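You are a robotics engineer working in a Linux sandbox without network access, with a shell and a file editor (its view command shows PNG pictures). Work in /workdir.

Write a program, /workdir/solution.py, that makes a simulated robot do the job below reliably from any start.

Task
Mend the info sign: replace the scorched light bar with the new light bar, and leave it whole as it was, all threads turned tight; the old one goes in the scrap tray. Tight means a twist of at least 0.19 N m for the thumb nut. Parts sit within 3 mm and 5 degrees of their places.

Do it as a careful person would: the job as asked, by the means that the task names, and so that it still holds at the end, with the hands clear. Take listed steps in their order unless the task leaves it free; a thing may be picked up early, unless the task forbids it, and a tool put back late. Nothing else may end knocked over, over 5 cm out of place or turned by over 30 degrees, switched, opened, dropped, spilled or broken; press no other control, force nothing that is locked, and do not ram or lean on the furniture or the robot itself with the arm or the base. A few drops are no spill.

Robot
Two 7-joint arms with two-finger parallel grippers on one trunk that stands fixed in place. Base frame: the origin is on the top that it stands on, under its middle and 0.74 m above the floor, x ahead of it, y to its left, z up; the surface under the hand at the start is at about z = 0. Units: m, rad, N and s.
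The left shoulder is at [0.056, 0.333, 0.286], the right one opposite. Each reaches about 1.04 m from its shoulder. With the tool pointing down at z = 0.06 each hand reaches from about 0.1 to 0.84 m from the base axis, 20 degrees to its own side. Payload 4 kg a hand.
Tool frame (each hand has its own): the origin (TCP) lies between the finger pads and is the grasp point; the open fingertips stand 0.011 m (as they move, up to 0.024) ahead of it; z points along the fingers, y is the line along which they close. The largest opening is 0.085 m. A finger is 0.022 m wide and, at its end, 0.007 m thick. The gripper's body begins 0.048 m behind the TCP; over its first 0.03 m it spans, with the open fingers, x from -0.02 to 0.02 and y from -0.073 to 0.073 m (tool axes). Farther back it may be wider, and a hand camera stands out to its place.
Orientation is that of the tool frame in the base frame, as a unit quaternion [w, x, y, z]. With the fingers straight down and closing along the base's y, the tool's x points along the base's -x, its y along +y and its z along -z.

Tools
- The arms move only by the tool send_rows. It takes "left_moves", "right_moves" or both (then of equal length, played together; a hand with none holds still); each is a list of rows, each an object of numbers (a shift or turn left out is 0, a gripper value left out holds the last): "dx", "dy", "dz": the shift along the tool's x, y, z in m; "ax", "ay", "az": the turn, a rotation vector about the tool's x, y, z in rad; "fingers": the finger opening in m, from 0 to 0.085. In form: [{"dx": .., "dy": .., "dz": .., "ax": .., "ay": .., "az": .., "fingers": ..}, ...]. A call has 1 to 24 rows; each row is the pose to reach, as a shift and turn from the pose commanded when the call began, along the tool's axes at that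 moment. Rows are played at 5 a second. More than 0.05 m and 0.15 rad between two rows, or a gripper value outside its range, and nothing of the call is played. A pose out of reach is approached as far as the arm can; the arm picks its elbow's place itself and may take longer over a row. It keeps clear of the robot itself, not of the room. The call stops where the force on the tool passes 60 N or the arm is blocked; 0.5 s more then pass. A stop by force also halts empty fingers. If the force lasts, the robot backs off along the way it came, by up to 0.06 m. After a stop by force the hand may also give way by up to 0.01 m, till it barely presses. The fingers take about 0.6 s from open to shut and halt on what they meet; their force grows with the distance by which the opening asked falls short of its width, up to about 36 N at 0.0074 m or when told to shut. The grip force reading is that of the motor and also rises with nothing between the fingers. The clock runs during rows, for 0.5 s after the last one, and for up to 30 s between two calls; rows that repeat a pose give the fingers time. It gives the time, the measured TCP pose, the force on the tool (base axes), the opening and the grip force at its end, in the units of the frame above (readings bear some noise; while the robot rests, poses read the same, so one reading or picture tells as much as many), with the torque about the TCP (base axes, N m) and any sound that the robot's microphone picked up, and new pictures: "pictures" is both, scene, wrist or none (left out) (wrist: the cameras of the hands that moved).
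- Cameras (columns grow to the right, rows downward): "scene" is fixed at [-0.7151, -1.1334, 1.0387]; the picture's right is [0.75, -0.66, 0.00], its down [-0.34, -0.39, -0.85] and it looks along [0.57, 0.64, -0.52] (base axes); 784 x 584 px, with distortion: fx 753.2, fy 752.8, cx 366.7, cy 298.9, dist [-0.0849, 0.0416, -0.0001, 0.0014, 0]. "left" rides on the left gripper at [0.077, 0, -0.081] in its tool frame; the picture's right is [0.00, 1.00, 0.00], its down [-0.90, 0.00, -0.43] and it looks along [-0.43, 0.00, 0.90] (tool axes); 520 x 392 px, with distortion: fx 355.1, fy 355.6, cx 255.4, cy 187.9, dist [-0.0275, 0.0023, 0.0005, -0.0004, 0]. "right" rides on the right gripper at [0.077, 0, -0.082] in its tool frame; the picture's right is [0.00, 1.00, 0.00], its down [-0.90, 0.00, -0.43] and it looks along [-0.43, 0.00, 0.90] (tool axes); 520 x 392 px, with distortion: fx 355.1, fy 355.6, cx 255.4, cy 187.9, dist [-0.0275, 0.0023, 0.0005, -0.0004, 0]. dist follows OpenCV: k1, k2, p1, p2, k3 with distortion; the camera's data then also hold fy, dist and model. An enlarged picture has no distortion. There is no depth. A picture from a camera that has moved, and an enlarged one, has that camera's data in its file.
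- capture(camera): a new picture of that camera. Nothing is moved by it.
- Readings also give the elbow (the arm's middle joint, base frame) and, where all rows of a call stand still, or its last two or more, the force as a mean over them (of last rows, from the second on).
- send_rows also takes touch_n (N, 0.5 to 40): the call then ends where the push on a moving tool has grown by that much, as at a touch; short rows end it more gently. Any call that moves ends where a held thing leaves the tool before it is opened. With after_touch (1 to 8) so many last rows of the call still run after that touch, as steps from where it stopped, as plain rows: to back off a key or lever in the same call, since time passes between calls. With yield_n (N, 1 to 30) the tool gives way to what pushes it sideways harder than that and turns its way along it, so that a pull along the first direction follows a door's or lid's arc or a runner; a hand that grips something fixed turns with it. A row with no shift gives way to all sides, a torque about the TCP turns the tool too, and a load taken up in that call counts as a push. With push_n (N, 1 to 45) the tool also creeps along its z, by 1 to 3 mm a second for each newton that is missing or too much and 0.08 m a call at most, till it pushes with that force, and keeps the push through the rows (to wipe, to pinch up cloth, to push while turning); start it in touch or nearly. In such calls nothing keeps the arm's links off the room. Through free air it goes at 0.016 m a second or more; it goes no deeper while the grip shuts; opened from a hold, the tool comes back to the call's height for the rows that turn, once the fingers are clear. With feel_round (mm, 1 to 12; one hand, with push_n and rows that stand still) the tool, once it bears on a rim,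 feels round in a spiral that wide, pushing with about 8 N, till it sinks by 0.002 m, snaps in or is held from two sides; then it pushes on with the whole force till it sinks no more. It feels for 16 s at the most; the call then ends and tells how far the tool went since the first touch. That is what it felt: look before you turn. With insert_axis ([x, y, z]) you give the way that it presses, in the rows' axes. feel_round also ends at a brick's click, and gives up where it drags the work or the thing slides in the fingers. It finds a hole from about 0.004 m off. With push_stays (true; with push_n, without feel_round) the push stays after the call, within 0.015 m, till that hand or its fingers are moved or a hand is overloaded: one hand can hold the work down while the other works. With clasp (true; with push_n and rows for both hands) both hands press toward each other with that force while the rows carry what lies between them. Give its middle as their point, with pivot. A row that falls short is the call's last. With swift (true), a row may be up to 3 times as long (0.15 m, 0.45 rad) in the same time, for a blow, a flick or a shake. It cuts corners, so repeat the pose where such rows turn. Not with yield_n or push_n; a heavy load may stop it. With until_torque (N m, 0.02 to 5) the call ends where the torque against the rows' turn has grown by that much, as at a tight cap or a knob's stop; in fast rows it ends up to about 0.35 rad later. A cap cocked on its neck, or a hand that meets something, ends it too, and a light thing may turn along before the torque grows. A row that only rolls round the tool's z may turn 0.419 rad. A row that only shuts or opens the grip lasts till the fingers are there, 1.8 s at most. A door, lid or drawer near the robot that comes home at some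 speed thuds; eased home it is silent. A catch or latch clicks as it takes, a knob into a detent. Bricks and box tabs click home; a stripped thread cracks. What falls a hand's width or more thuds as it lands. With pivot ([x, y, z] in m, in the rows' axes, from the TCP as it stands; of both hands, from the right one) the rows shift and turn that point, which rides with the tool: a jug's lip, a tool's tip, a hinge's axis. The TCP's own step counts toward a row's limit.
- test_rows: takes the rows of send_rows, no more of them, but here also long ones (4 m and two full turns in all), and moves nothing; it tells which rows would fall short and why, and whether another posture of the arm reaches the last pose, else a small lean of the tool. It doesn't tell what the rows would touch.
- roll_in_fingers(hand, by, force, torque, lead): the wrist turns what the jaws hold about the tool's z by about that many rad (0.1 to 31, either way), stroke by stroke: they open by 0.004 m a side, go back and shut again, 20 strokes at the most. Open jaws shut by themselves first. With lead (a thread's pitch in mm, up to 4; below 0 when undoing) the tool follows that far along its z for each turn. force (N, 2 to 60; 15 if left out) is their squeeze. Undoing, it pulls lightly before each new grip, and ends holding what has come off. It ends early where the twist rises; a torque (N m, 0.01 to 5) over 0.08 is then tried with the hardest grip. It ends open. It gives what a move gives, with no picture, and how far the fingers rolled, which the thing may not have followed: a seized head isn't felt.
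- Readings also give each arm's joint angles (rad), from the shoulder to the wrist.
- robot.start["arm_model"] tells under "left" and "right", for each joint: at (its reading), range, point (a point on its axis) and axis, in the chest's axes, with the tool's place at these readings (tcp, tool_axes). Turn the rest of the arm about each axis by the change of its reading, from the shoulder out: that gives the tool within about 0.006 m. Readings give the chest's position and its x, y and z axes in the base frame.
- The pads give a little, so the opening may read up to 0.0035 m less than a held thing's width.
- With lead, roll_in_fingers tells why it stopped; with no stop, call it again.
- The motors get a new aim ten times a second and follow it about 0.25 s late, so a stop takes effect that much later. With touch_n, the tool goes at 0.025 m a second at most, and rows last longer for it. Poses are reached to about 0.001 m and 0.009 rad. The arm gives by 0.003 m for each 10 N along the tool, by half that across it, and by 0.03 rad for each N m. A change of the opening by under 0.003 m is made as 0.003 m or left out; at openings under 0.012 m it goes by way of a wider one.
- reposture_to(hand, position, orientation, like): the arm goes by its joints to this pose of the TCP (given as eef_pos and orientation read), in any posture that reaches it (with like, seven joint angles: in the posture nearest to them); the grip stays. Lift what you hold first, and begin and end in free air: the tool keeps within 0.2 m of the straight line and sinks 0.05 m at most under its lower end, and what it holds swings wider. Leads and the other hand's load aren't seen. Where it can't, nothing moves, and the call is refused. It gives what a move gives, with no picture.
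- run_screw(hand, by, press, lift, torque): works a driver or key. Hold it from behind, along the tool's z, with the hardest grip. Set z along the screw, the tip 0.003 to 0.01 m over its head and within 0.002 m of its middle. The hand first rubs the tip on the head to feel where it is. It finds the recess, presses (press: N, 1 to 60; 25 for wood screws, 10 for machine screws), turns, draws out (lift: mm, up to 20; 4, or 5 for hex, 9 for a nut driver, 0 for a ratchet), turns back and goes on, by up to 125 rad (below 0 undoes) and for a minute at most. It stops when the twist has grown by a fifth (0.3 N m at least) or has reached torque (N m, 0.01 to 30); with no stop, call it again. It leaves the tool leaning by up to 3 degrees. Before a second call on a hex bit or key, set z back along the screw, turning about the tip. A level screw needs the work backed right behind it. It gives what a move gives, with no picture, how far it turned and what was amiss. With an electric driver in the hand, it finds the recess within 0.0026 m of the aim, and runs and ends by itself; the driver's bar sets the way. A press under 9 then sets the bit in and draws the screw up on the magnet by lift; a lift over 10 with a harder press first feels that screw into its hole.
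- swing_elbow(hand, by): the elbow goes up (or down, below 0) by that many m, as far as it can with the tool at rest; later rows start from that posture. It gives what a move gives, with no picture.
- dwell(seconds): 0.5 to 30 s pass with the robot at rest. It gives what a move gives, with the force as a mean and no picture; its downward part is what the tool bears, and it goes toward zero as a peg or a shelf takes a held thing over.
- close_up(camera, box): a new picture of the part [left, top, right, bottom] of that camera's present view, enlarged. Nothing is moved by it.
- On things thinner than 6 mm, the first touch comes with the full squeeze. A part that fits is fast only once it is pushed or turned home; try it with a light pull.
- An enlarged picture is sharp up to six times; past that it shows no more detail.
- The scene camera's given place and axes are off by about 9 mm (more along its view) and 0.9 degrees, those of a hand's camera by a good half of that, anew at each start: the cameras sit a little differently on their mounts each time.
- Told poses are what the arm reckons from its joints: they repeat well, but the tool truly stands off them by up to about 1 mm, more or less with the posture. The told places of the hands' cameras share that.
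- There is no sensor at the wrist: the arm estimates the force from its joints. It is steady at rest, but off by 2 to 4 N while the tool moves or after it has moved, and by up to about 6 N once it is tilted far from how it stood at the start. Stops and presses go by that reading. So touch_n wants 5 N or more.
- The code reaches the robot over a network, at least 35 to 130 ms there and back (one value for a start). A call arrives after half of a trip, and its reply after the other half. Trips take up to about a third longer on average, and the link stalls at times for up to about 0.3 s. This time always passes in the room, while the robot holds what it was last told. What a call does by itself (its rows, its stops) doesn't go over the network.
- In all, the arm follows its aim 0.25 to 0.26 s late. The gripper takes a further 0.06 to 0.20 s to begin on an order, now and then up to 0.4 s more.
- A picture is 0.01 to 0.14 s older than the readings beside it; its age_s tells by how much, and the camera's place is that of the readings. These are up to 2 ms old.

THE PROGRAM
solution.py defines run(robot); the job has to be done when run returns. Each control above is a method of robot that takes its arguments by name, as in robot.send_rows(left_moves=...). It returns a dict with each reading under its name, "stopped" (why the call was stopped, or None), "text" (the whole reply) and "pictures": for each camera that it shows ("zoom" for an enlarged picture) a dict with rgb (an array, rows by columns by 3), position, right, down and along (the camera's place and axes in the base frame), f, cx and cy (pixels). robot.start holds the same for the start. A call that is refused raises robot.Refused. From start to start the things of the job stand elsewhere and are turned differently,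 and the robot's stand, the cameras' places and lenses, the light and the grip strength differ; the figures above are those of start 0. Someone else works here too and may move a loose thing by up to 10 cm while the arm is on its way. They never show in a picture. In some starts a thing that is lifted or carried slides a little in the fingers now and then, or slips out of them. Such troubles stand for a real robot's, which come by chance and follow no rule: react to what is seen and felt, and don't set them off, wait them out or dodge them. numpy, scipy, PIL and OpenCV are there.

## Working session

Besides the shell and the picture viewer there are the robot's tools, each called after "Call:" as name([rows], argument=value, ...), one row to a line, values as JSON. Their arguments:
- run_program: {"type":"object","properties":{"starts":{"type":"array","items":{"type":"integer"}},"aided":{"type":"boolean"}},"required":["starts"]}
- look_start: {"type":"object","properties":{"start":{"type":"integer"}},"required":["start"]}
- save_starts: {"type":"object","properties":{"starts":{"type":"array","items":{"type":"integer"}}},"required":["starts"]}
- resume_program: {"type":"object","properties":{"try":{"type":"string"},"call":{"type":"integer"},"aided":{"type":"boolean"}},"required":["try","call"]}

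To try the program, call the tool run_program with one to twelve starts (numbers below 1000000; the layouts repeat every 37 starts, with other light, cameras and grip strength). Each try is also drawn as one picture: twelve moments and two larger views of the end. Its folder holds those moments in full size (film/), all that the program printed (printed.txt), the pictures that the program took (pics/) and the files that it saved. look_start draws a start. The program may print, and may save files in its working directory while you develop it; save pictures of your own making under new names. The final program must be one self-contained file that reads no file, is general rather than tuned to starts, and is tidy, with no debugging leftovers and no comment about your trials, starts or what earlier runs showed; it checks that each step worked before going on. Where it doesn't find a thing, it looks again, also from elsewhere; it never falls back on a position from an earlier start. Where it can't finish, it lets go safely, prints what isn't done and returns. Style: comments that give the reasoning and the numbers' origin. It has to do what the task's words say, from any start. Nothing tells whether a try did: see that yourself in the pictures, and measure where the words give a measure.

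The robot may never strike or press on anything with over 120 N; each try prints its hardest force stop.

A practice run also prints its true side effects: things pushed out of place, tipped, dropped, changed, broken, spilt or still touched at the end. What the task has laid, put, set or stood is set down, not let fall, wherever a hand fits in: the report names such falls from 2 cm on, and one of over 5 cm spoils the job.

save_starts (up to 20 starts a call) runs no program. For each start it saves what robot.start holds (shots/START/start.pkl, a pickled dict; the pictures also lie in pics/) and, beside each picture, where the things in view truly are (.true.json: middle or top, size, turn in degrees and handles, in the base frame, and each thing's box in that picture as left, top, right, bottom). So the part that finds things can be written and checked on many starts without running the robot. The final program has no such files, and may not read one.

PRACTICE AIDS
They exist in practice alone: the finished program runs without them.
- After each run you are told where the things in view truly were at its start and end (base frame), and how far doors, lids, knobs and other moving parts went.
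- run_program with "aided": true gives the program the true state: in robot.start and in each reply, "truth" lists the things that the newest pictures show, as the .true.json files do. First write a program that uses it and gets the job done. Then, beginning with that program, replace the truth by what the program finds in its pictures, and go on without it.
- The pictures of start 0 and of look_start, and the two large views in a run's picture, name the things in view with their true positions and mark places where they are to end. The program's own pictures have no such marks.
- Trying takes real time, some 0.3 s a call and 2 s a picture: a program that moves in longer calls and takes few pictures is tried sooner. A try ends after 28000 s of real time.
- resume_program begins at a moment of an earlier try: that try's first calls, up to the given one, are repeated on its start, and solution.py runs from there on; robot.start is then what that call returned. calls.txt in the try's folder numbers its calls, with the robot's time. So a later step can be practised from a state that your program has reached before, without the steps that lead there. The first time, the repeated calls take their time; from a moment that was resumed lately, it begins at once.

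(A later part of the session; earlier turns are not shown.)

View /workdir/dev/m.jpg

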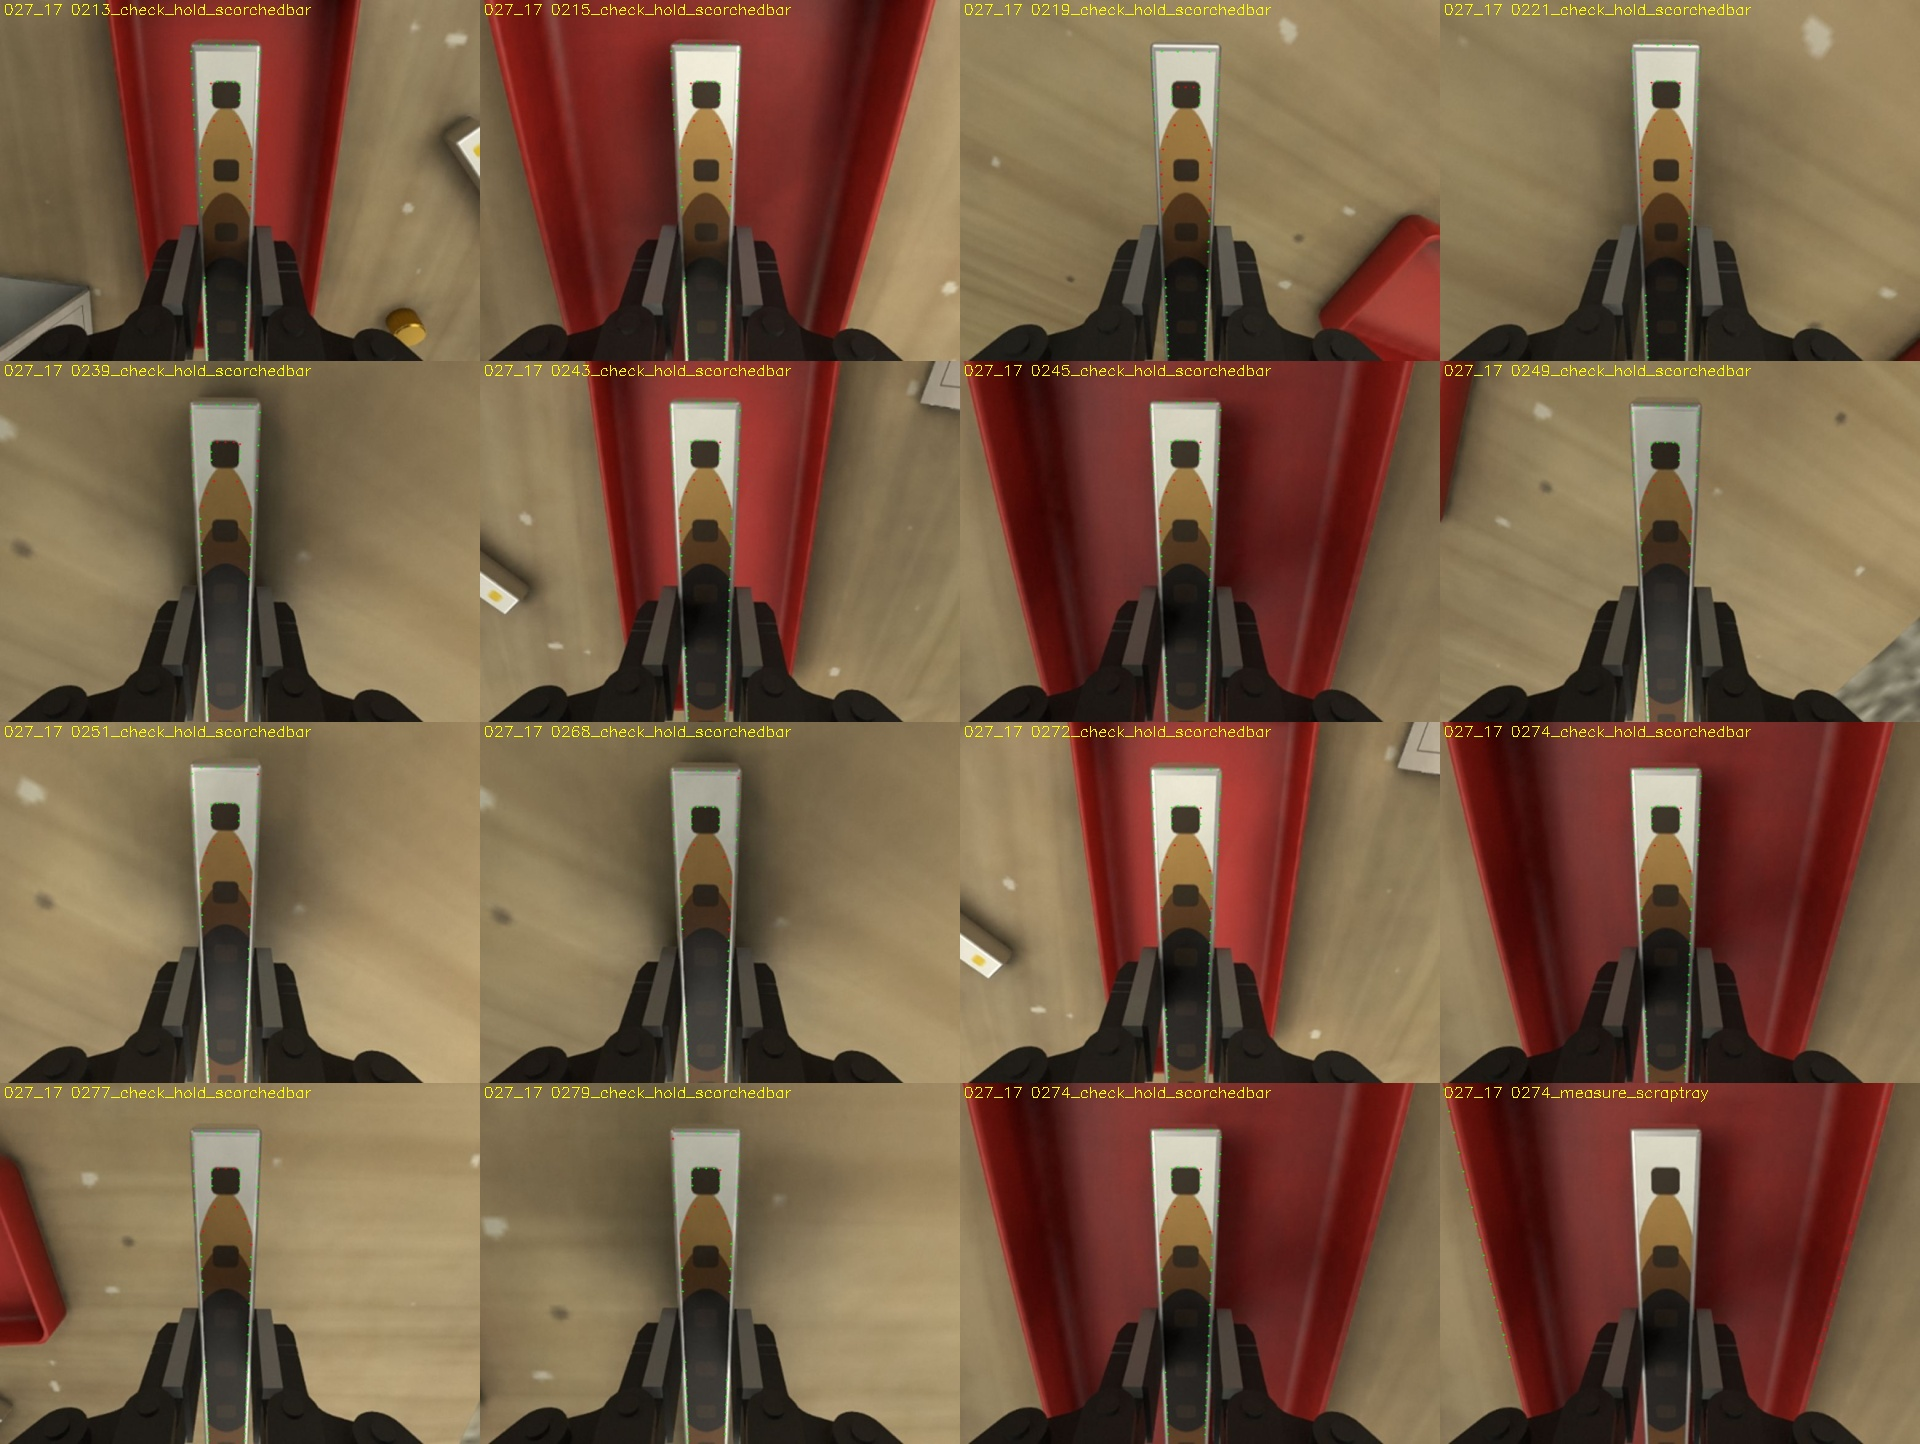

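```bash
cd /workdir && wc -l src/*.py && cat src/a_geometry.py src/b_shapes.py
```

```text
   65 src/a_geometry.py
  139 src/b_shapes.py
  278 src/c_vision.py
  273 src/d_arm.py
  691 src/e_job.py
 1446 total
import functools
import itertools

import cv2
import numpy as np
from scipy.spatial.transform import Rotation

MM = 0.001
DEG = np.pi / 180
UP = np.array([0.0, 0.0, 1.0])


# ---------------------------------------------------------------- geometry
# A pose is a 4 x 4 matrix; lengths are in m, in the base frame unless said otherwise.

def motion(shift=(0, 0, 0), turn=(0, 0, 0)):
    pose = np.eye(4)
    pose[:3, :3] = cv2.Rodrigues(np.array(turn, float))[0]
    pose[:3, 3] = shift
    return pose


def level(x, y, z=0.0, yaw=0.0):
    return motion((x, y, z), (0, 0, yaw))


def inverse(pose):
    back = np.eye(4)
    back[:3, :3] = pose[:3, :3].T
    back[:3, 3] = -pose[:3, :3].T @ pose[:3, 3]
    return back


def apply(pose, points):
    return np.asarray(points, float) @ pose[:3, :3].T + pose[:3, 3]


def shifted(pose, by):
    return motion(by) @ pose


def raised(pose, height):
    return shifted(pose, height * UP)


def step_between(start, end):
    """Shift and rotation vector that lead from one pose to another, in the first one's axes."""
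    step = inverse(start) @ end
    return np.r_[step[:3, 3], Rotation.from_matrix(step[:3, :3]).as_rotvec()]


def yaw_of(pose):
    return np.arctan2(pose[1, 0] - pose[0, 1], pose[0, 0] + pose[1, 1])


def tilt_of(pose):
    return np.arccos(np.clip(pose[2, 2], -1, 1))


def wrap(angle):
    return (angle + np.pi) % (2 * np.pi) - np.pi


def length(vector):
    return np.linalg.norm(vector, axis=-1)


# ---------------------------------------------------------------- the parts
# Sizes were measured in the hand cameras' pictures. A part's origin lies under its middle, at
# the height of its underside; x runs along its length, and the dot of the "i" is towards +y.

RED, GREEN, BLUE, WARMTH, REDNESS, BRASS = range(6)    # the channels in which edges are sought

RIM_Z = 0.040           # top of the housing's rim and lugs: the frame lies here
FACE_Z = 0.036          # the face lies in a recess, flush with the rim
SLOT_Z = 0.005          # the bars lie on the housing's floor
SLOT_YS = (-0.046, 0.0, 0.046)
STUD_X, STUD_TOP = 0.145, 0.054
EAR = 0.005             # thickness of the frame's ears, on which the nuts bear
RAIL_Y, RAIL_WIDTH, RAIL_TOP = 0.0785, 0.013, 0.013
NUT_RADIUS, NUT_HEIGHT = 0.0125, 0.016
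BAR = np.array([0.18, 0.018, 0.015])
LED_XS = (np.arange(8) - 3.5) * 0.022
TRAY_FLOOR, TRAY_TOP = 0.004, 0.028
SHEET_WIDTH, SHEET_TOP, SHEET_LEAN, SHEET_FOOT = 0.42, 0.265, 0.135, 0.195


def rectangle(half_x, half_y, x=0.0, y=0.0):
    return np.array([(-1, -1), (1, -1), (1, 1), (-1, 1), (-1, -1)]) * (half_x, half_y) + (x, y)


def circle(radius, x=0.0, y=0.0):
    angles = np.linspace(0, 2 * np.pi, 73)
    return radius * np.c_[np.cos(angles), np.sin(angles)] + (x, y)


def outline(path, low, high, channel, sign, gap=0.004):
    """Points along an edge: x, y, outward normal, heights of the wall's foot and top, the channel
    that shows the edge, and whether the inside (left of the path) is higher (+1) or lower in it."""
    path = np.asarray(path, float)
    legs = np.diff(path, axis=0)
    marks = np.r_[0, np.cumsum(length(legs))]
    count = max(1, round(marks[-1] / gap))
    along = (np.arange(count) + 0.5) * marks[-1] / count
    leg = np.searchsorted(marks, along) - 1
    way = legs[leg] / length(legs[leg])[:, None]
    points = path[leg] + way * (along - marks[leg])[:, None]
    return np.c_[points, way[:, 1], -way[:, 0], np.tile((low, high, channel, sign), (count, 1))]


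def both_ends(edges):
    return np.r_[edges, edges * (-1, -1, -1, -1, 1, 1, 1, 1)]


def box(half_x, half_y, low, high, x=0.0, y=0.0):
    return [(x - half_x, y - half_y, low), (x + half_x, y + half_y, high)]


class Shape:
    """What a part looks like: its edges, and boxes that stand for its body. `turn` is the angle
    after which it looks the same again. `freedom` holds a fit back in those of the six directions
    that its edges tell badly, and `slack` widens the tolerance for an outline that is only rough."""

    def __init__(self, edges, boxes, turn=2 * np.pi, freedom=(1, 1, 1, 1, 1, 1), slack=1):
        self.edges = np.vstack(edges)
        self.boxes = np.array(boxes, float).reshape(-1, 2, 3)
        self.turn, self.freedom, self.slack = turn, np.array(freedom), slack
        self.size = tuple(self.boxes.ravel())

    def at(self, pose):
        """The same shape at a level pose, in which it is turned little or end for end."""
        edges, turn = self.edges.copy(), level(0, 0, 0, yaw_of(pose))[:2, :2]
        edges[:, :2] = edges[:, :2] @ turn.T + pose[:2, 3]
        edges[:, 2:4] = edges[:, 2:4] @ turn.T
        edges[:, 4:6] += pose[2, 3]
        return Shape([edges], np.sort(self.boxes * (*np.sign(np.diag(turn)), 1), 1) + pose[:3, 3])

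    def corners(self):
        return np.array([corner for low, high in self.boxes for corner in itertools.product(*zip(low, high))])

    def __add__(self, other):
        return Shape([self.edges, other.edges], np.r_[self.boxes, other.boxes])


# The frame's corners are bevelled, which shortens its walls by about 0.4 mm at either end.
FRAME = Shape(
    [outline(rectangle(0.1119, 0.0719)[::-1], 0.0005, 0.0127, RED, -1),
     both_ends(outline([(0.125, 0.022), (0.125, 0.085), (-0.125, 0.085), (-0.125, 0.022)],
                       0.0005, 0.0127, RED, -1)),
     both_ends(outline([(0.130, -0.018), (0.160, -0.018), (0.160, 0.018), (0.130, 0.018)],
                       0.0005, 0.0048, RED, -1))],
    [box(0.125, 0.0065, 0, RAIL_TOP, y=y) for y in (-RAIL_Y, RAIL_Y)]
    + [box(0.0065, 0.085, 0, RAIL_TOP, x=x) for x in (-0.1185, 0.1185)]
    + [box(0.0175, 0.018, 0, EAR, x=x) for x in (-0.1425, 0.1425)])
FACE = Shape(
    [outline(circle(0.064), 0.004, 0.004, RED, -1),
     outline(rectangle(0.0108, 0.0298, y=-0.015), 0.004, 0.0215, RED, 1),
     outline(circle(0.0119, y=0.036), 0.004, 0.0215, RED, 1)],
    [box(0.1215, 0.0815, 0, 0.004), box(0.011, 0.030, 0.004, 0.0215, y=-0.015),
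     box(0.009, 0.009, 0.004, 0.0215, y=0.036)])
# The nut's top has a chamfer, so its outline lies a little lower.
NUT = Shape([outline(circle(NUT_RADIUS), 0, NUT_HEIGHT - 0.0006, BRASS, 1, gap=0.0015)],
            [box(0.009, 0.009, 0, NUT_HEIGHT)], turn=0, freedom=(1, 1, 0.25, 0.1, 0.1, 0.001))
SIGN = FRAME.at(level(0, 0, RIM_Z)) + FACE.at(level(0, 0, FACE_Z))
# The housing's bright walls mirror the bench, so its outline is always that of its top.
HOUSING = Shape(
    [both_ends(outline([(0.125, 0.022), (0.125, 0.085), (-0.125, 0.085), (-0.125, 0.022)],
                       RIM_Z, RIM_Z, WARMTH, -1)),
     both_ends(outline([(0.130, -0.018), (0.1596, -0.018), (0.1596, 0.018), (0.130, 0.018)],
                       0.0396, 0.0396, WARMTH, -1))],
    [box(0.003, 0.085, 0, RIM_Z, x=x) for x in (-0.122, 0.122)]
    + [box(0.125, 0.003, 0, RIM_Z, y=y) for y in (-0.082, 0.082)]
    + [box(0.017, 0.018, 0, 0.0396, x=x) for x in (-0.1425, 0.1425)])
CRADLES = Shape(
    [both_ends(outline([(0.070, -0.0126), (0.0936, -0.0126), (0.0936, 0.0126), (0.070, 0.0126),
                        (0.070, 0.0096), (0.0906, 0.0096), (0.0906, -0.0096), (0.070, -0.0096),
                        (0.070, -0.0126)], 0, 0.0075, RED, -1, gap=0.002))],
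    [box(0.011, 0.0015, 0, 0.007, x=x, y=y) for x in (-0.082, 0.082) for y in (-0.0111, 0.0111)]
    + [box(0.0015, 0.0126, 0, 0.007, x=x) for x in (-0.0921, 0.0921)])
# A bar's walls mirror their surroundings, but its white top stands out everywhere.
bar_outline = functools.partial(outline, low=BAR[2], high=BAR[2], channel=BLUE)
bar_shape = functools.partial(Shape, boxes=[box(*BAR[:2] / 2, 0, BAR[2])], turn=np.pi, freedom=(1, 1, 1, 0.05, 1, 1))
NEW_BAR = bar_shape([bar_outline(rectangle(0.0894, 0.0084), sign=1, gap=0.006)]
                    + [bar_outline(rectangle(0.0036, 0.0037, x=x), sign=-1, gap=0.0036) for x in LED_XS])
# Of the scorched bar only the ends are white, each with a dead diode; the burn lies between them.
OLD_BAR = bar_shape([both_ends(np.vstack([
    bar_outline([(0.066, -0.0084), (0.0894, -0.0084), (0.0894, 0.0084), (0.066, 0.0084)], sign=1),
    bar_outline([(0.075, -0.0037), (0.0806, -0.0037), (0.0806, 0.0037), (0.075, 0.0037)], sign=-1, gap=0.002),
    bar_outline([(-0.072, -0.002), (-0.067, -0.0052), (-0.061, -0.0072),
                 (0.061, -0.0072), (0.067, -0.0052), (0.072, -0.002)], sign=-1)]))])
# The tray narrows under its rim, so the foot of a wall looks higher than it is.
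TRAY = Shape([both_ends(outline(side, 0.006, TRAY_TOP - MM, REDNESS, 1, gap=0.005))
              for side in ([(-0.11, -0.0545), (0.11, -0.0545)], [(0.1195, -0.045), (0.1195, 0.045)])],
             [box(0.0015, 0.054, 0, TRAY_TOP - MM, x=x) for x in (-0.118, 0.118)]
             + [box(0.119, 0.0015, 0, TRAY_TOP - MM, y=y) for y in (-0.053, 0.053)],
             turn=np.pi, freedom=(1, 1, 0.005, 0.005, 0.005, 1), slack=2)
# The leaflet is an A3 sheet that leans back towards +y; its origin is the middle of its foot.
LEAFLET = Shape(
    [outline([(-SHEET_WIDTH / 2, 0), (SHEET_WIDTH / 2, 0)], 0, 0, BLUE, 1, gap=0.01),
     outline([(SHEET_WIDTH / 2, SHEET_LEAN), (-SHEET_WIDTH / 2, SHEET_LEAN)], SHEET_TOP, SHEET_TOP,
             BLUE, 1, gap=0.01)]
    + [outline([(side * SHEET_WIDTH / 2, share * SHEET_LEAN + side * y) for y in (-MM, MM)],
               share * SHEET_TOP, share * SHEET_TOP, BLUE, 1)
       for side in (-1, 1) for share in np.linspace(0.02, 0.98, 25)], [], slack=2)
```

```bash
cd /workdir && cat src/c_vision.py
```

```text
# ---------------------------------------------------------------- seeing

class Camera:
    """What is learnt about a camera: how it truly sits on its mount, and its colour cast."""

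    def __init__(self):
        self.mount = np.eye(4)
        self.gain = np.ones(3, np.float32)


def finger_reach(opening):
    """How far the fingertips stand ahead of the TCP (the linkage swings them on an arc)."""
    return np.interp(opening, (0.025, 0.05, 0.085), (0.024, 0.021, 0.011))


class View:
    def __init__(self, picture, camera, tool=None, opening=0.0):
        self.camera, self.tool = camera, tool
        self.told = np.eye(4)
        self.told[:3] = np.transpose([picture[key] for key in ("right", "down", "along", "position")])
        self.focal = np.array([picture["f"], picture.get("fy", picture["f"])])
        self.centre = np.array([picture["cx"], picture["cy"]])
        self.dist = np.r_[picture.get("dist", []), np.zeros(4)][:4]
        self.rgb = np.asarray(picture["rgb"], np.float32) / 255
        self.size = np.array(self.rgb.shape[1::-1])
        self.opening = opening
        self.refresh()

    def refresh(self):
        """Works out what depends on the camera's calibration."""
        self.pose = self.told @ self.camera.mount
        red, green, blue = cv2.split(cv2.GaussianBlur(self.rgb * self.camera.gain, (0, 0), 0.7))
        # Wood has 1.38 times as much green as blue, brass far more. That channel is capped, so that
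        # a nut's dark wall and bright top look alike.
        self.channels = np.array([red, green, blue, (red - blue) / (red + blue + 0.05),
                                  (red - green) / (red + green + 0.05),
                                  np.minimum(1.5 * (green - 1.38 * blue), 0.12)])
        self.clear = np.ones(self.rgb.shape[:2], np.uint8)
        if self.tool is not None:
            self.mask_fingers()

    def mask_fingers(self):
        tip, inner = finger_reach(self.opening), self.opening / 2
        pad = [(x, y, z) for x in (-0.012, 0.012) for y in (inner - 0.001, inner + 0.009)
               for z in (tip + 0.001, tip - 0.04)]
        pad += [(x, inner + 0.016, tip - 0.010) for x in (-0.012, 0.012)]
        pad += [(x, inner + 0.022, tip - 0.040) for x in (-0.014, 0.014)]
        link = [(x, y, z) for x in (-0.02, 0.02) for y, z in (
            (inner, tip - 0.036), (inner + 0.022, tip - 0.036), (0.5 * inner + 0.05, -0.045),
            (0.002, -0.055), (0.07, -0.06))]
        for corners, side in itertools.product((pad, link), (1, -1)):
            pixels = self.project(apply(self.tool, np.multiply(corners, (1, side, 1))), lens=False)
            cv2.fillConvexPoly(self.clear, cv2.convexHull(pixels.astype(np.int32)), 0)

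    def project(self, points, pose=None, lens=True):
        local = apply(inverse(self.pose if pose is None else pose), points)
        flat = local[..., :2] / np.maximum(local[..., 2:], 0.005)
        if lens:
            k1, k2, p1, p2 = self.dist
            x, y = flat[..., 0], flat[..., 1]
            r2 = np.minimum(x * x + y * y, 2.0)
            flat = flat * (1 + k1 * r2 + k2 * r2 * r2)[..., None] + np.stack(
                [2 * p1 * x * y + p2 * (r2 + 2 * x * x), p1 * (r2 + 2 * y * y) + 2 * p2 * x * y], -1)
        return flat * self.focal + self.centre

    def shows(self, pixels, border=1):
        inside = np.all((pixels > border) & (pixels < self.size - 1 - border), -1)
        column, row = np.moveaxis(np.clip(pixels, 0, self.size - 1).astype(int), -1, 0)
        return inside & (self.clear[row, column] > 0)

    def sample(self, channel, pixels):
        return cv2.remap(self.channels[channel], pixels.astype(np.float32), None, cv2.INTER_LINEAR,
                         borderMode=cv2.BORDER_REPLICATE)


class Thing:
    """A shape at a pose. After a fit, `support` is the share of its edges in view that were found
    where that pose puts them, and `seen` is the number of those edge points."""

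    def __init__(self, shape, pose, name=""):
        self.shape, self.pose, self.name = shape, pose, name
        self.support, self.seen = 0.0, 0
        self.rest = 0.0      # the height at which it lies level; None if that isn't known
        self.lost = False

    def gaps(self, points):
        """The distance from each point to its body."""
        local = apply(inverse(self.pose), points)
        return np.min([length(local - np.clip(local, low, high)) for low, high in self.shape.boxes], 0)

    def hides(self, eye, points):
        """Which lines from the eye to the points pass through its body."""
        back = inverse(self.pose)
        start = apply(back, eye)
        ray = apply(back, points) - start
        shrunk = self.shape.boxes + np.array([[0.4 * MM], [-0.4 * MM]])
        ends = (shrunk - start)[:, :, None] / np.where(abs(ray) < 1e-9, 1e-9, ray)
        enter, leave = ends.min(1).max(-1), ends.max(1).min(-1)
        return np.any((enter < leave) & (enter < 1) & (leave > 0), 0)


def visible_edges(view, thing, others):
    """A thing's outline in a view: points in its own frame, their pixels, the outward normals in
    the picture, channels and signs. A wall that faces the camera is bounded by its foot, one that
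    faces away by its top."""
    edges = thing.shape.edges
    eye = apply(inverse(thing.pose), view.pose[:3, 3])
    facing = np.sum((eye[:2] - edges[:, :2]) * edges[:, 2:4], 1) > 0
    points = np.c_[edges[:, :2], np.where(facing, edges[:, 4], edges[:, 5])]
    world = apply(thing.pose, points)
    pixels = view.project(world)
    keep = view.shows(pixels, 3)
    for body in [thing, *others]:
        keep[keep] = ~body.hides(view.pose[:3, 3], world[keep])
    edges, points, pixels = edges[keep], points[keep], pixels[keep]
    along = view.project(apply(thing.pose, points + MM * np.c_[-edges[:, 3], edges[:, 2], 0 * pixels[:, 0]]))
    along -= pixels
    normals = np.c_[-along[:, 1], along[:, 0]] / length(along)[:, None]
    return points, pixels, normals, edges[:, 6].astype(int), edges[:, 7]


def find_edges(view, pixels, normals, channels, signs, reach):
    """How far out along each normal the strongest edge of the right sign lies (pixels), and its
    steepness (change per pixel)."""
    steps = np.arange(-reach - 1.5, reach + 1.6, 0.5)
    line = pixels[:, None] + normals[:, None] * steps[:, None]
    values = np.zeros(line.shape[:2], np.float32)
    for channel in np.unique(channels):
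        values[channels == channel] = view.sample(channel, line[channels == channel])
    slope = (values[:, :-4] + values[:, 1:-3] - values[:, 3:-1] - values[:, 4:]) * signs[:, None] / 3
    slope *= view.shows(line[:, :-4]) & view.shows(line[:, 4:])
    steps = steps[2:-2]
    peak = (slope[:, 1:-1] >= slope[:, :-2]) & (slope[:, 1:-1] > slope[:, 2:])
    best = np.argmax(peak * slope[:, 1:-1] * (1 - 0.5 * (steps[1:-1] / reach) ** 2), 1)
    rows = np.arange(len(best))
    before, top, after = (slope[rows, best + k] for k in range(3))
    between = 0.25 * (before - after) / np.minimum(before - 2 * top + after, -1e-6)
    bloom = 0.17 * signs * (channels <= BLUE)    # blur moves an edge towards its dark side
    return steps[best + 1] + np.clip(between, -0.25, 0.25) - bloom, top * peak[rows, best]


FAINT = 0.012       # the least steepness that counts as an edge: about three times the grain's
LYING = np.array([50 * MM, 50 * MM, 1 * MM, 0.2 * DEG, 0.2 * DEG, 30 * DEG])
LOOSE = np.array([50 * MM, 50 * MM, 20 * MM, 10 * DEG, 10 * DEG, 30 * DEG])
MOUNT = np.array([5 * MM] * 3 + [0.6 * DEG] * 3)    # the stated error of a hand camera's place


def fit(thing, views, spread=LYING, reach=12, others=(), calibrate=False):
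    """Moves a thing until its edges lie on those in the views (robust Gauss-Newton, with the search
    narrowing from `reach` pixels). `spread` is how far it may plausibly be from its present pose,
    in its own axes. With `calibrate`, the mount of the views' camera is solved for as well."""
    start, camera = thing.pose, views[0].camera
    spread = np.r_[spread * thing.shape.freedom, MOUNT if calibrate else []]
    state = np.zeros(len(spread))
    if calibrate:
        state[6:] = step_between(np.eye(4), camera.mount)

    def project(view, points, state):
        pose = view.told @ motion(state[6:9], state[9:]) if calibrate else view.pose
        return view.project(apply(start @ motion(state[:3], state[3:6]), points), pose)

    finest = 2 * thing.shape.slack
    for reach in [*np.geomspace(reach, finest, 2 + int(2 * np.log2(reach / finest))), finest]:
        slopes, misses, trusts = [np.zeros((0, len(state)))], [[]], [[]]
        for view in views:
            points, pixels, normals, channels, signs = visible_edges(view, thing, others)
            if len(points):
                miss, steepness = find_edges(view, pixels, normals, channels, signs, round(reach))
                slopes.append(np.transpose([
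                    np.sum((project(view, points, state + nudge) - pixels) * normals, 1) / 1e-5
                    for nudge in 1e-5 * np.eye(len(state))]))
                misses.append(miss)
                trusts.append((steepness > FAINT) * np.minimum(steepness / (4 * FAINT), 1))
        slopes, misses, trusts = np.vstack(slopes), np.hstack(misses), np.hstack(trusts)
        change = np.zeros(len(state))
        for scale in np.geomspace(reach, max(reach / 6, 0.4), 6):
            # Neighbouring points share their errors, so each counts as good to 1 pixel only.
            weights = trusts / (1 + ((misses - slopes @ change) / scale) ** 2) ** 2
            change = np.linalg.solve(slopes.T * weights @ slopes + np.diag(spread ** -2.0),
                                     slopes.T * weights @ misses - state / spread ** 2)
        state += change
        thing.pose = start @ motion(state[:3], state[3:6])
        if calibrate:
            camera.mount = motion(state[6:9], state[9:])
            for view in views:
                view.pose = view.told @ camera.mount
    thing.seen = int(np.sum((trusts > 0) & (abs(misses - slopes @ change) < 0.6 * finest)))
    thing.support = thing.seen / max(len(misses), 1)
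    return thing


class Plan:
    """A map of part of the bench seen from straight above; rows run along y, columns along x."""

    def __init__(self, low, high, cell):
        self.low, self.high, self.cell = np.array(low, float), high, cell
        self.xy = np.stack(np.meshgrid(*[np.arange(a, b, cell) for a, b in zip(low, high)]), -1)

    @classmethod
    def round(cls, point, reach):
        return cls(point[:2] - reach, point[:2] + reach, 0.003)

    def points(self, height=0.0):
        return np.dstack([self.xy, np.full(self.xy.shape[:2], height)])

    def pixels(self, view, height):
        return view.project(self.points(height))

    def at(self, layer, points):
        """A layer's values under some points; nothing is known beyond the map."""
        cells = np.round((np.asarray(points)[..., :2] - self.low) / self.cell).astype(int)
        within = np.clip(cells, 0, np.array(layer.shape[::-1]) - 1)
        return layer[within[..., 1], within[..., 0]] * np.all(cells == within, -1)

    def slopes(self, views, channel, height):
        """The direction of edges at that height, averaged over the views: what lies at another
        height shifts from view to view and fades."""
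        total, count = 0, 0
        for view in views:
            pixels = self.pixels(view, height)
            shown = cv2.erode(view.shows(pixels).astype(np.uint8), np.ones((5, 5)))[..., None]
            picture = cv2.GaussianBlur(view.sample(channel, pixels), (0, 0), 1.0)
            slope = np.dstack(np.gradient(picture)[::-1])
            total = total + shown * slope / (length(slope)[..., None] + 1.5 * FAINT)
            count = count + shown
        return cv2.GaussianBlur((total / np.maximum(count, 1)).astype(np.float32), (0, 0), 0.8)


def search(shape, views, plan, height=0.0, most=4):
    """The level poses on a plan at which a shape's outline best agrees with the edges in the views,
    best first."""
    edges = shape.edges
    layers = np.c_[edges[:, 6], np.round(edges[:, 5] / 0.03)]
    groups = [edges[np.all(layers == layer, 1)] for layer in np.unique(layers, axis=0)]
    fields = [plan.slopes(views, int(group[0, 6]), height + group[:, 4:6].mean()) for group in groups]
    half = int(length(edges[:, :2]).max() / plan.cell) + 2
    fields = [np.pad(field, ((half, half), (half, half), (0, 0))) for field in fields]
    yaws = np.linspace(0, shape.turn, int(shape.turn * half / 2.5) + 1, endpoint=False)
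    best, best_yaw = np.full(plan.xy.shape[:2], -1.0), np.zeros(plan.xy.shape[:2])
    for yaw in yaws:
        rotation, score = level(0, 0, 0, yaw)[:2, :2].T, 0
        for group, field in zip(groups, fields):
            columns, rows = np.round(group[:, :2] @ rotation / plan.cell).astype(int).T + half
            pattern = np.zeros((2 * half + 1, 2 * half + 1, 2), np.float32)
            np.add.at(pattern, (rows, columns), -group[:, 7:] * group[:, 2:4] @ rotation / len(edges))
            score = score + cv2.matchTemplate(field, pattern, cv2.TM_CCORR)
        best_yaw[score > best] = yaw
        best = np.maximum(best, score)
    poses = []
    for _ in range(most):
        peak = np.unravel_index(np.argmax(best), best.shape)
        poses.append(level(*plan.xy[peak], height, best_yaw[peak]))
        best[length(plan.xy - plan.xy[peak]) < 0.8 * half * plan.cell] = -1
    return poses


def balance_colours(camera, views):
    """Most of what a hand sees is the wooden bench; the colour cast is undone by giving that wood
    the colour it has in neutral light."""
    colours = np.vstack([view.rgb[view.clear > 0][::7] for view in views])
    warm = colours[colours[:, 0] > 1.2 * colours[:, 2]]
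    camera.gain = (np.array([0.60, 0.51, 0.37]) / np.median(warm, 0)).astype(np.float32)
    for view in views:
        view.refresh()


def bare_bench(views, plan):
    """Where most of the views that show a spot show wood."""
    votes = np.zeros(plan.xy.shape[:2])
    for view in views:
        pixels = plan.pixels(view, 0.0)
        red, warmth, redness = (view.sample(channel, pixels) for channel in (RED, WARMTH, REDNESS))
        grain = np.sqrt(np.maximum(cv2.blur(red * red, (5, 5)) - cv2.blur(red, (5, 5)) ** 2, 0)) / (red + 0.05)
        wood = (abs(warmth - 0.23) < 0.1) & (abs(redness - 0.078) < 0.035) & (red > 0.25) & (grain < 0.1)
        votes += view.shows(pixels) * np.where(wood, 1.01, -1)
    return votes > 0
```

```bash
cd /workdir && cat src/d_arm.py
```

```text
# ---------------------------------------------------------------- the arms
# Lengths and limits are those of the robot's arm model. The right arm mirrors the left one.

SHOULDER = np.array([0.06, 0.33, 0.286])
UPPER_ARM, FOREARM, HAND = 0.4208, 0.3144, 0.3095
CRANK = 0.012           # the upper arm lies this far beside the shoulder and the forearm
JOINT_ENDS = np.array([3.054, 2.199, 3.054, 2.531, 3.054, 2.042, 3.054])
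OPEN = 0.085
CRUISE = 0.085          # things are carried this high: the sign with its nuts stands 0.061 high
ROLL_STEP = 0.41        # the most that a row may roll round the tool's z
ROW_KEYS = ("dx", "dy", "dz", "ax", "ay", "az")


class Trouble(Exception):
    """Something went otherwise than planned. The step is looked at afresh and tried again."""


def pointing_down(x, y, z, yaw, tilt=0.0):
    """A tool pose whose camera looks along `yaw`. A tilt above zero leans the wrist that way too,
    which lifts the camera."""
    return level(x, y, z, yaw) @ motion(turn=(0, np.pi + tilt, 0))


def turns(axis, angles):
    return Rotation.from_rotvec(np.outer(angles, np.eye(3)[axis])).as_matrix()


def gap_to_line(points, start, end):
    way = end - start
    share = np.sum((points - start) * way, -1) / np.sum(way * way, -1)
    return length(points - start - np.clip(share, 0, 1)[..., None] * way)


def hand_balls(opening):
    """Balls (x, y, z in the tool's frame, radius) that stand for fingers, knuckles, wrist, camera."""
    tip = finger_reach(opening) - 0.004
    half = [(x, opening / 2 + 0.004, tip, 0.004) for x in (-0.007, 0.007)]
    half += [(0, opening / 2 + 0.006, tip - 0.025, 0.011), (0, 0.03 + 0.27 * opening, -0.062, 0.024)]
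    wrist = [(0, 0, -back, 0.05) for back in (0.11, 0.17, 0.24, HAND)]
    return np.r_[half, np.multiply(half, (1, -1, 1, 1)), wrist, [(0.08, 0, -0.095, 0.035)]]


class Room:
    """What the arms keep clear of, besides each other."""

    # The arms' columns, and the foot and pole of the mast between them: two ends and a radius.
    POSTS = [(SHOULDER * (1, side, 0), SHOULDER * (1, side, 1), 0.055) for side in (1, -1)] + [
        (np.zeros(3), 0.09 * UP, 0.07), (0.09 * UP, np.array([-0.15, 0, 0.9]), 0.04)]

    def __init__(self):
        self.leaflet = None

    def lowest_flight(self):
        """Until it is known where the leaflet stands, everything passes over its top."""
        return CRUISE - 0.017 if self.leaflet else SHEET_TOP + 0.04

    def gaps(self, points, things=()):
        gaps = np.min([gap_to_line(points, *ends) - radius for *ends, radius in self.POSTS], 0)
        if self.leaflet:
            x, y, z = np.moveaxis(apply(inverse(self.leaflet.pose), points), -1, 0)
            before = (z * SHEET_LEAN - y * SHEET_TOP) / np.hypot(SHEET_LEAN, SHEET_TOP)
            outside = np.max([abs(x) - SHEET_WIDTH / 2, before, y - SHEET_FOOT, z - SHEET_TOP], 0)
            gaps = np.minimum(gaps, outside - 0.01)
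        low = points[..., 2] < 0.15
        for thing in things:
            gaps[low] = np.minimum(gaps[low], thing.gaps(points[low]))
        return gaps


class Arm:
    def __init__(self, robot, name, room):
        self.robot, self.name, self.room = robot, name, room
        self.side = 1 if name == "left" else -1
        self.mirror = np.diag([1.0, self.side, 1.0, 1.0])
        self.shoulder = SHOULDER * (1, self.side, 1)
        self.camera, self.other = Camera(), None
        self.resting = self.postures(pointing_down(0.2, self.side * 0.62, 0.45, -self.side * np.pi / 2))[0]
        self.load, self.hold = None, None    # the part in the fingers, and its pose in the tool's frame
        self.read(robot.start)

    def read(self, reply):
        w, x, y, z = reply[self.name + "_orientation"]
        self.pose = motion(reply[self.name + "_eef_pos"], Rotation.from_quat([x, y, z, w]).as_rotvec())
        self.joints = np.array(reply[self.name + "_joint angles"])
        self.force = np.array(reply[self.name + "_contact_force"])
        self.torque = np.array(reply[self.name + "_wrist_torque"])
        self.opening = reply[self.name + "_grip_width"]
        if self.load:
            self.load.pose = self.pose @ self.hold

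    def bearing(self, point):
        x, y = point[:2] - self.shoulder[:2]
        return np.arctan2(y, x)

    # ---- reckoning

    def postures(self, tools):
        """Joint angles that reach some tool poses with the elbow straight up."""
        tools = self.mirror @ np.reshape(tools, (-1, 4, 4)) @ self.mirror
        out = tools[:, :3, 3] - HAND * tools[:, :3, 2] - SHOULDER
        bearing = np.arctan2(out[:, 1], out[:, 0])
        bend = np.arccos(np.clip((length(out) ** 2 - UPPER_ARM ** 2 - FOREARM ** 2)
                                 / (2 * UPPER_ARM * FOREARM), -1, 1))
        lean = (np.arctan2(length(out[:, :2]), out[:, 2])
                - np.arctan2(FOREARM * np.sin(bend), UPPER_ARM + FOREARM * np.cos(bend)))
        wrist = turns(1, -lean - bend) @ turns(2, -bearing) @ tools[:, :3, :3]
        sign = np.where(wrist[:, 0, 2] < 0, -1, 1)    # of two ways, the one that rolls the forearm less
        return np.c_[-bearing, lean, 0 * lean, bend,
                     np.arctan2(sign * wrist[:, 1, 2], sign * wrist[:, 0, 2]),
                     sign * np.arccos(np.clip(wrist[:, 2, 2], -1, 1)),
                     np.arctan2(-sign * wrist[:, 2, 1], sign * wrist[:, 2, 0])]

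    def chain(self, joints):
        """Elbows, wrists and tool poses at some joint angles."""
        q = np.reshape(joints, (-1, 7)).T
        upper = turns(2, -q[0]) @ turns(1, q[1])
        fore = upper @ turns(2, q[2]) @ turns(1, q[3])
        elbows = SHOULDER + upper @ (0, CRANK, UPPER_ARM)
        wrists = elbows + fore @ (0, -CRANK, FOREARM)
        tools = np.tile(np.eye(4), (len(elbows), 1, 1))
        tools[:, :3, :3] = fore @ turns(2, q[4]) @ turns(1, q[5]) @ turns(2, q[6] - np.pi)
        tools[:, :3, 3] = wrists + HAND * tools[:, :3, 2]
        return elbows @ self.mirror[:3, :3], wrists @ self.mirror[:3, :3], self.mirror @ tools @ self.mirror

    def clearance(self, joints, balls, other_joints, things=(), floor=-np.inf):
        """For each posture, the least gap between balls that ride with the tool and anything else."""
        elbows, _, tools = self.chain(joints)
        points = np.einsum("nij,mj->nmi", tools[:, :3, :3], balls[:, :3]) + tools[:, None, :3, 3]
        elbow, wrist, tool = (place[0] for place in self.other.chain(other_joints))
        limbs = [(self.shoulder, elbows[:, None], 0.05), (self.other.shoulder, elbow, 0.06),
                 (elbow, wrist, 0.06), (wrist, tool[:3, 3], 0.12)]
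        gaps = [gap_to_line(points, *ends) - radius for *ends, radius in limbs]
        return np.min(np.min([*gaps, self.room.gaps(points, things), points[..., 2] - floor], 0) - balls[:, 3], 1)

    def strain(self, tools, opening, things=(), lifts=(0,)):
        """How awkward it is to be at each tool pose and at some heights straight over it: 0 for
        comfortable, about 1 at a joint's end or next to an obstacle, infinite for impossible."""
        tools, balls = np.reshape(tools, (-1, 4, 4)), hand_balls(opening)
        total, first = np.zeros(len(tools)), self.postures(tools)
        for lift in lifts:
            able = np.flatnonzero(np.isfinite(total))
            if not len(able):
                break
            joints = self.postures(raised(tools[able], lift))
            spare = np.minimum(np.min(JOINT_ENDS - abs(joints), 1), (joints[:, 3] - 0.15) / 2)
            spare[np.max(abs(joints - first[able]), 1) > 1.2] = 0    # the wrist would have to flip
            gap = np.full(len(able), -1.0)
            if np.any(spare > 0.06):
                gap[spare > 0.06] = self.clearance(joints[spare > 0.06], balls, self.other.resting, things)
            cost = (np.maximum(1 - spare / 0.35, 0) ** 2 + np.maximum(1 - gap / 0.02, 0) ** 2
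                    + 0.5 * np.maximum(1 - abs(joints[:, 5]) / 0.35, 0) ** 2)    # a straight wrist
            total[able] = np.maximum(total[able], np.where(gap > 0, cost, np.inf))
        return total

    def effort(self, tools):
        """The longest way that a joint has to go to each tool pose, in rad."""
        return np.max(abs(self.postures(tools) - self.joints), 1)

    def route(self, goal):
        """The shortest clear chain of postures to a pose, by up to two stops in the open."""
        stops = [self.joints, self.postures(goal)[0]]
        for near, far, swing, reach, height in itertools.product(
                stops[:2], stops[:2], (0, -0.35, 0.35), (0.32, 0.5), (0.2, 0.33, 0.48)):
            ahead = self.postures(pointing_down(*self.shoulder[:2] + (reach, 0), height, 0))[0]
            stops.append(np.r_[near[0] + swing, ahead[1:6], far[6]])
        balls, floor = hand_balls(self.opening), self.room.lowest_flight()
        if self.load:
            corners = apply(self.hold, self.load.shape.corners())
            balls = np.r_[balls, np.c_[corners, np.zeros(len(corners))]]

        def least_gap(joints):
            return self.clearance(joints, balls, self.other.joints, floor=floor).min()

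        enough = min(0.01, least_gap(stops[:2]) - 0.003)
        clear = functools.cache(lambda a, b: least_gap(np.linspace(stops[a], stops[b], 40)) > enough)

        ways = [(0, *between, 1) for count in range(3)
                for between in itertools.permutations(range(2, len(stops)), count)]
        for way in sorted(ways, key=lambda way: sum(0.3 + length(stops[a] - stops[b]) for a, b in zip(way, way[1:]))):
            if all(map(clear, way, way[1:])):
                return [stops[index] for index in way]
        raise Trouble(f"the {self.name} arm finds no clear way")

    # ---- moving

    def command(self, call, **arguments):
        """Makes a call that moves this arm, and returns why it was stopped, if it was."""
        try:
            reply = call(**arguments)
        except self.robot.Refused as refusal:
            raise Trouble(f"a move of the {self.name} arm was refused: {refusal}") from None
        self.read(reply)
        if self.load and self.opening < self.load.width - 0.005:
            part, self.load = self.load, None
            part.lost = True
            raise Trouble(f"the {part.name} slipped out of the fingers")
        return reply["stopped"]

    def send(self, rows, **options):
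        return self.command(self.robot.send_rows, **{self.name + "_moves": rows}, **options)

    def grip(self, opening):
        if abs(opening - self.opening) > 0.002:
            self.send([{"fingers": float(opening)}])

    def slide(self, goal, step=0.04, **options):
        """Goes straight to a pose. Returns True if a touch or a stop ended the move before that."""
        while True:
            way = step_between(self.pose, goal)
            count = int(max(length(way[:3]) / step, length(way[3:]) / 0.13)) + 1
            rows = [dict(zip(ROW_KEYS, (way * k / count).tolist())) for k in range(1, min(count, 24) + 1)]
            if self.send(rows, **options):
                return True
            if count <= 24:
                self.check_arrival(goal)
                return False

    def check_arrival(self, goal):
        """Rows that fall short aren't reported as a stop."""
        miss = step_between(self.pose, goal)
        if length(miss[:3]) > 0.006 or length(miss[3:]) > 0.05:
            raise Trouble(f"the {self.name} arm fell short of its aim")

    def approach(self, goal, step=0.04):
        """Goes straight to a pose, slowly enough to stop at anything that is in the way."""
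        if self.slide(goal, step, touch_n=8):
            raise Trouble(f"something is in the way of the {self.name} hand")

    def lowest_point(self):
        balls = hand_balls(self.opening)
        lowest = np.min(apply(self.pose, balls[:, :3])[:, 2] - balls[:, 3])
        if self.load:
            lowest = min(lowest, apply(self.load.pose, self.load.shape.corners())[:, 2].min())
        return lowest

    def rise(self):
        lacking = self.room.lowest_flight() + 0.017 - self.lowest_point()
        if lacking > 0.005:
            self.slide(raised(self.pose, lacking))

    def travel(self, goal):
        """Goes to a pose in the open, and arrives with the elbow up."""
        self.rise()
        stops = self.route(goal)
        for start, end in zip(stops, stops[1:]):
            # Wide swings are made in parts, or the tool would stray too far from the straight line.
            count = int(np.max(abs(end - start) / (1.2, 1.2, 2.5, 2.5, 2.5, 2.5, 2.5))) + 1
            for joints in np.linspace(start, end, count + 1)[1:]:
                tool = self.chain(joints)[2][0]
                x, y, z, w = Rotation.from_matrix(tool[:3, :3]).as_quat().tolist()
                if self.command(self.robot.reposture_to, hand=self.name, position=tool[:3, 3].tolist(),
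                                orientation=[w, x, y, z], like=joints.tolist()):
                    raise Trouble(f"the {self.name} arm was stopped on its way")
        self.check_arrival(goal)

    def rest(self):
        """Waits high up on its own side, where it is out of the other arm's way."""
        goal = self.chain(np.r_[self.resting[:6], np.clip(self.joints[6], -2, 2)])[2][0]
        if length(self.pose[:3, 3] - goal[:3, 3]) > 0.02:
            self.travel(goal)

    def look(self):
        picture = self.robot.capture(camera=self.name)["pictures"][self.name]
        return View(picture, self.camera, self.pose, self.opening)


def roll(start, end, sink=0.0):
    """Rows that roll the tool from one angle to another, while it goes `sink` along its z."""
    count = int(abs(end - start) / ROLL_STEP) + 1
    return [{"az": float(start + (end - start) * k / count), "dz": float(sink * k / count)}
            for k in range(1, count + 1)]
```

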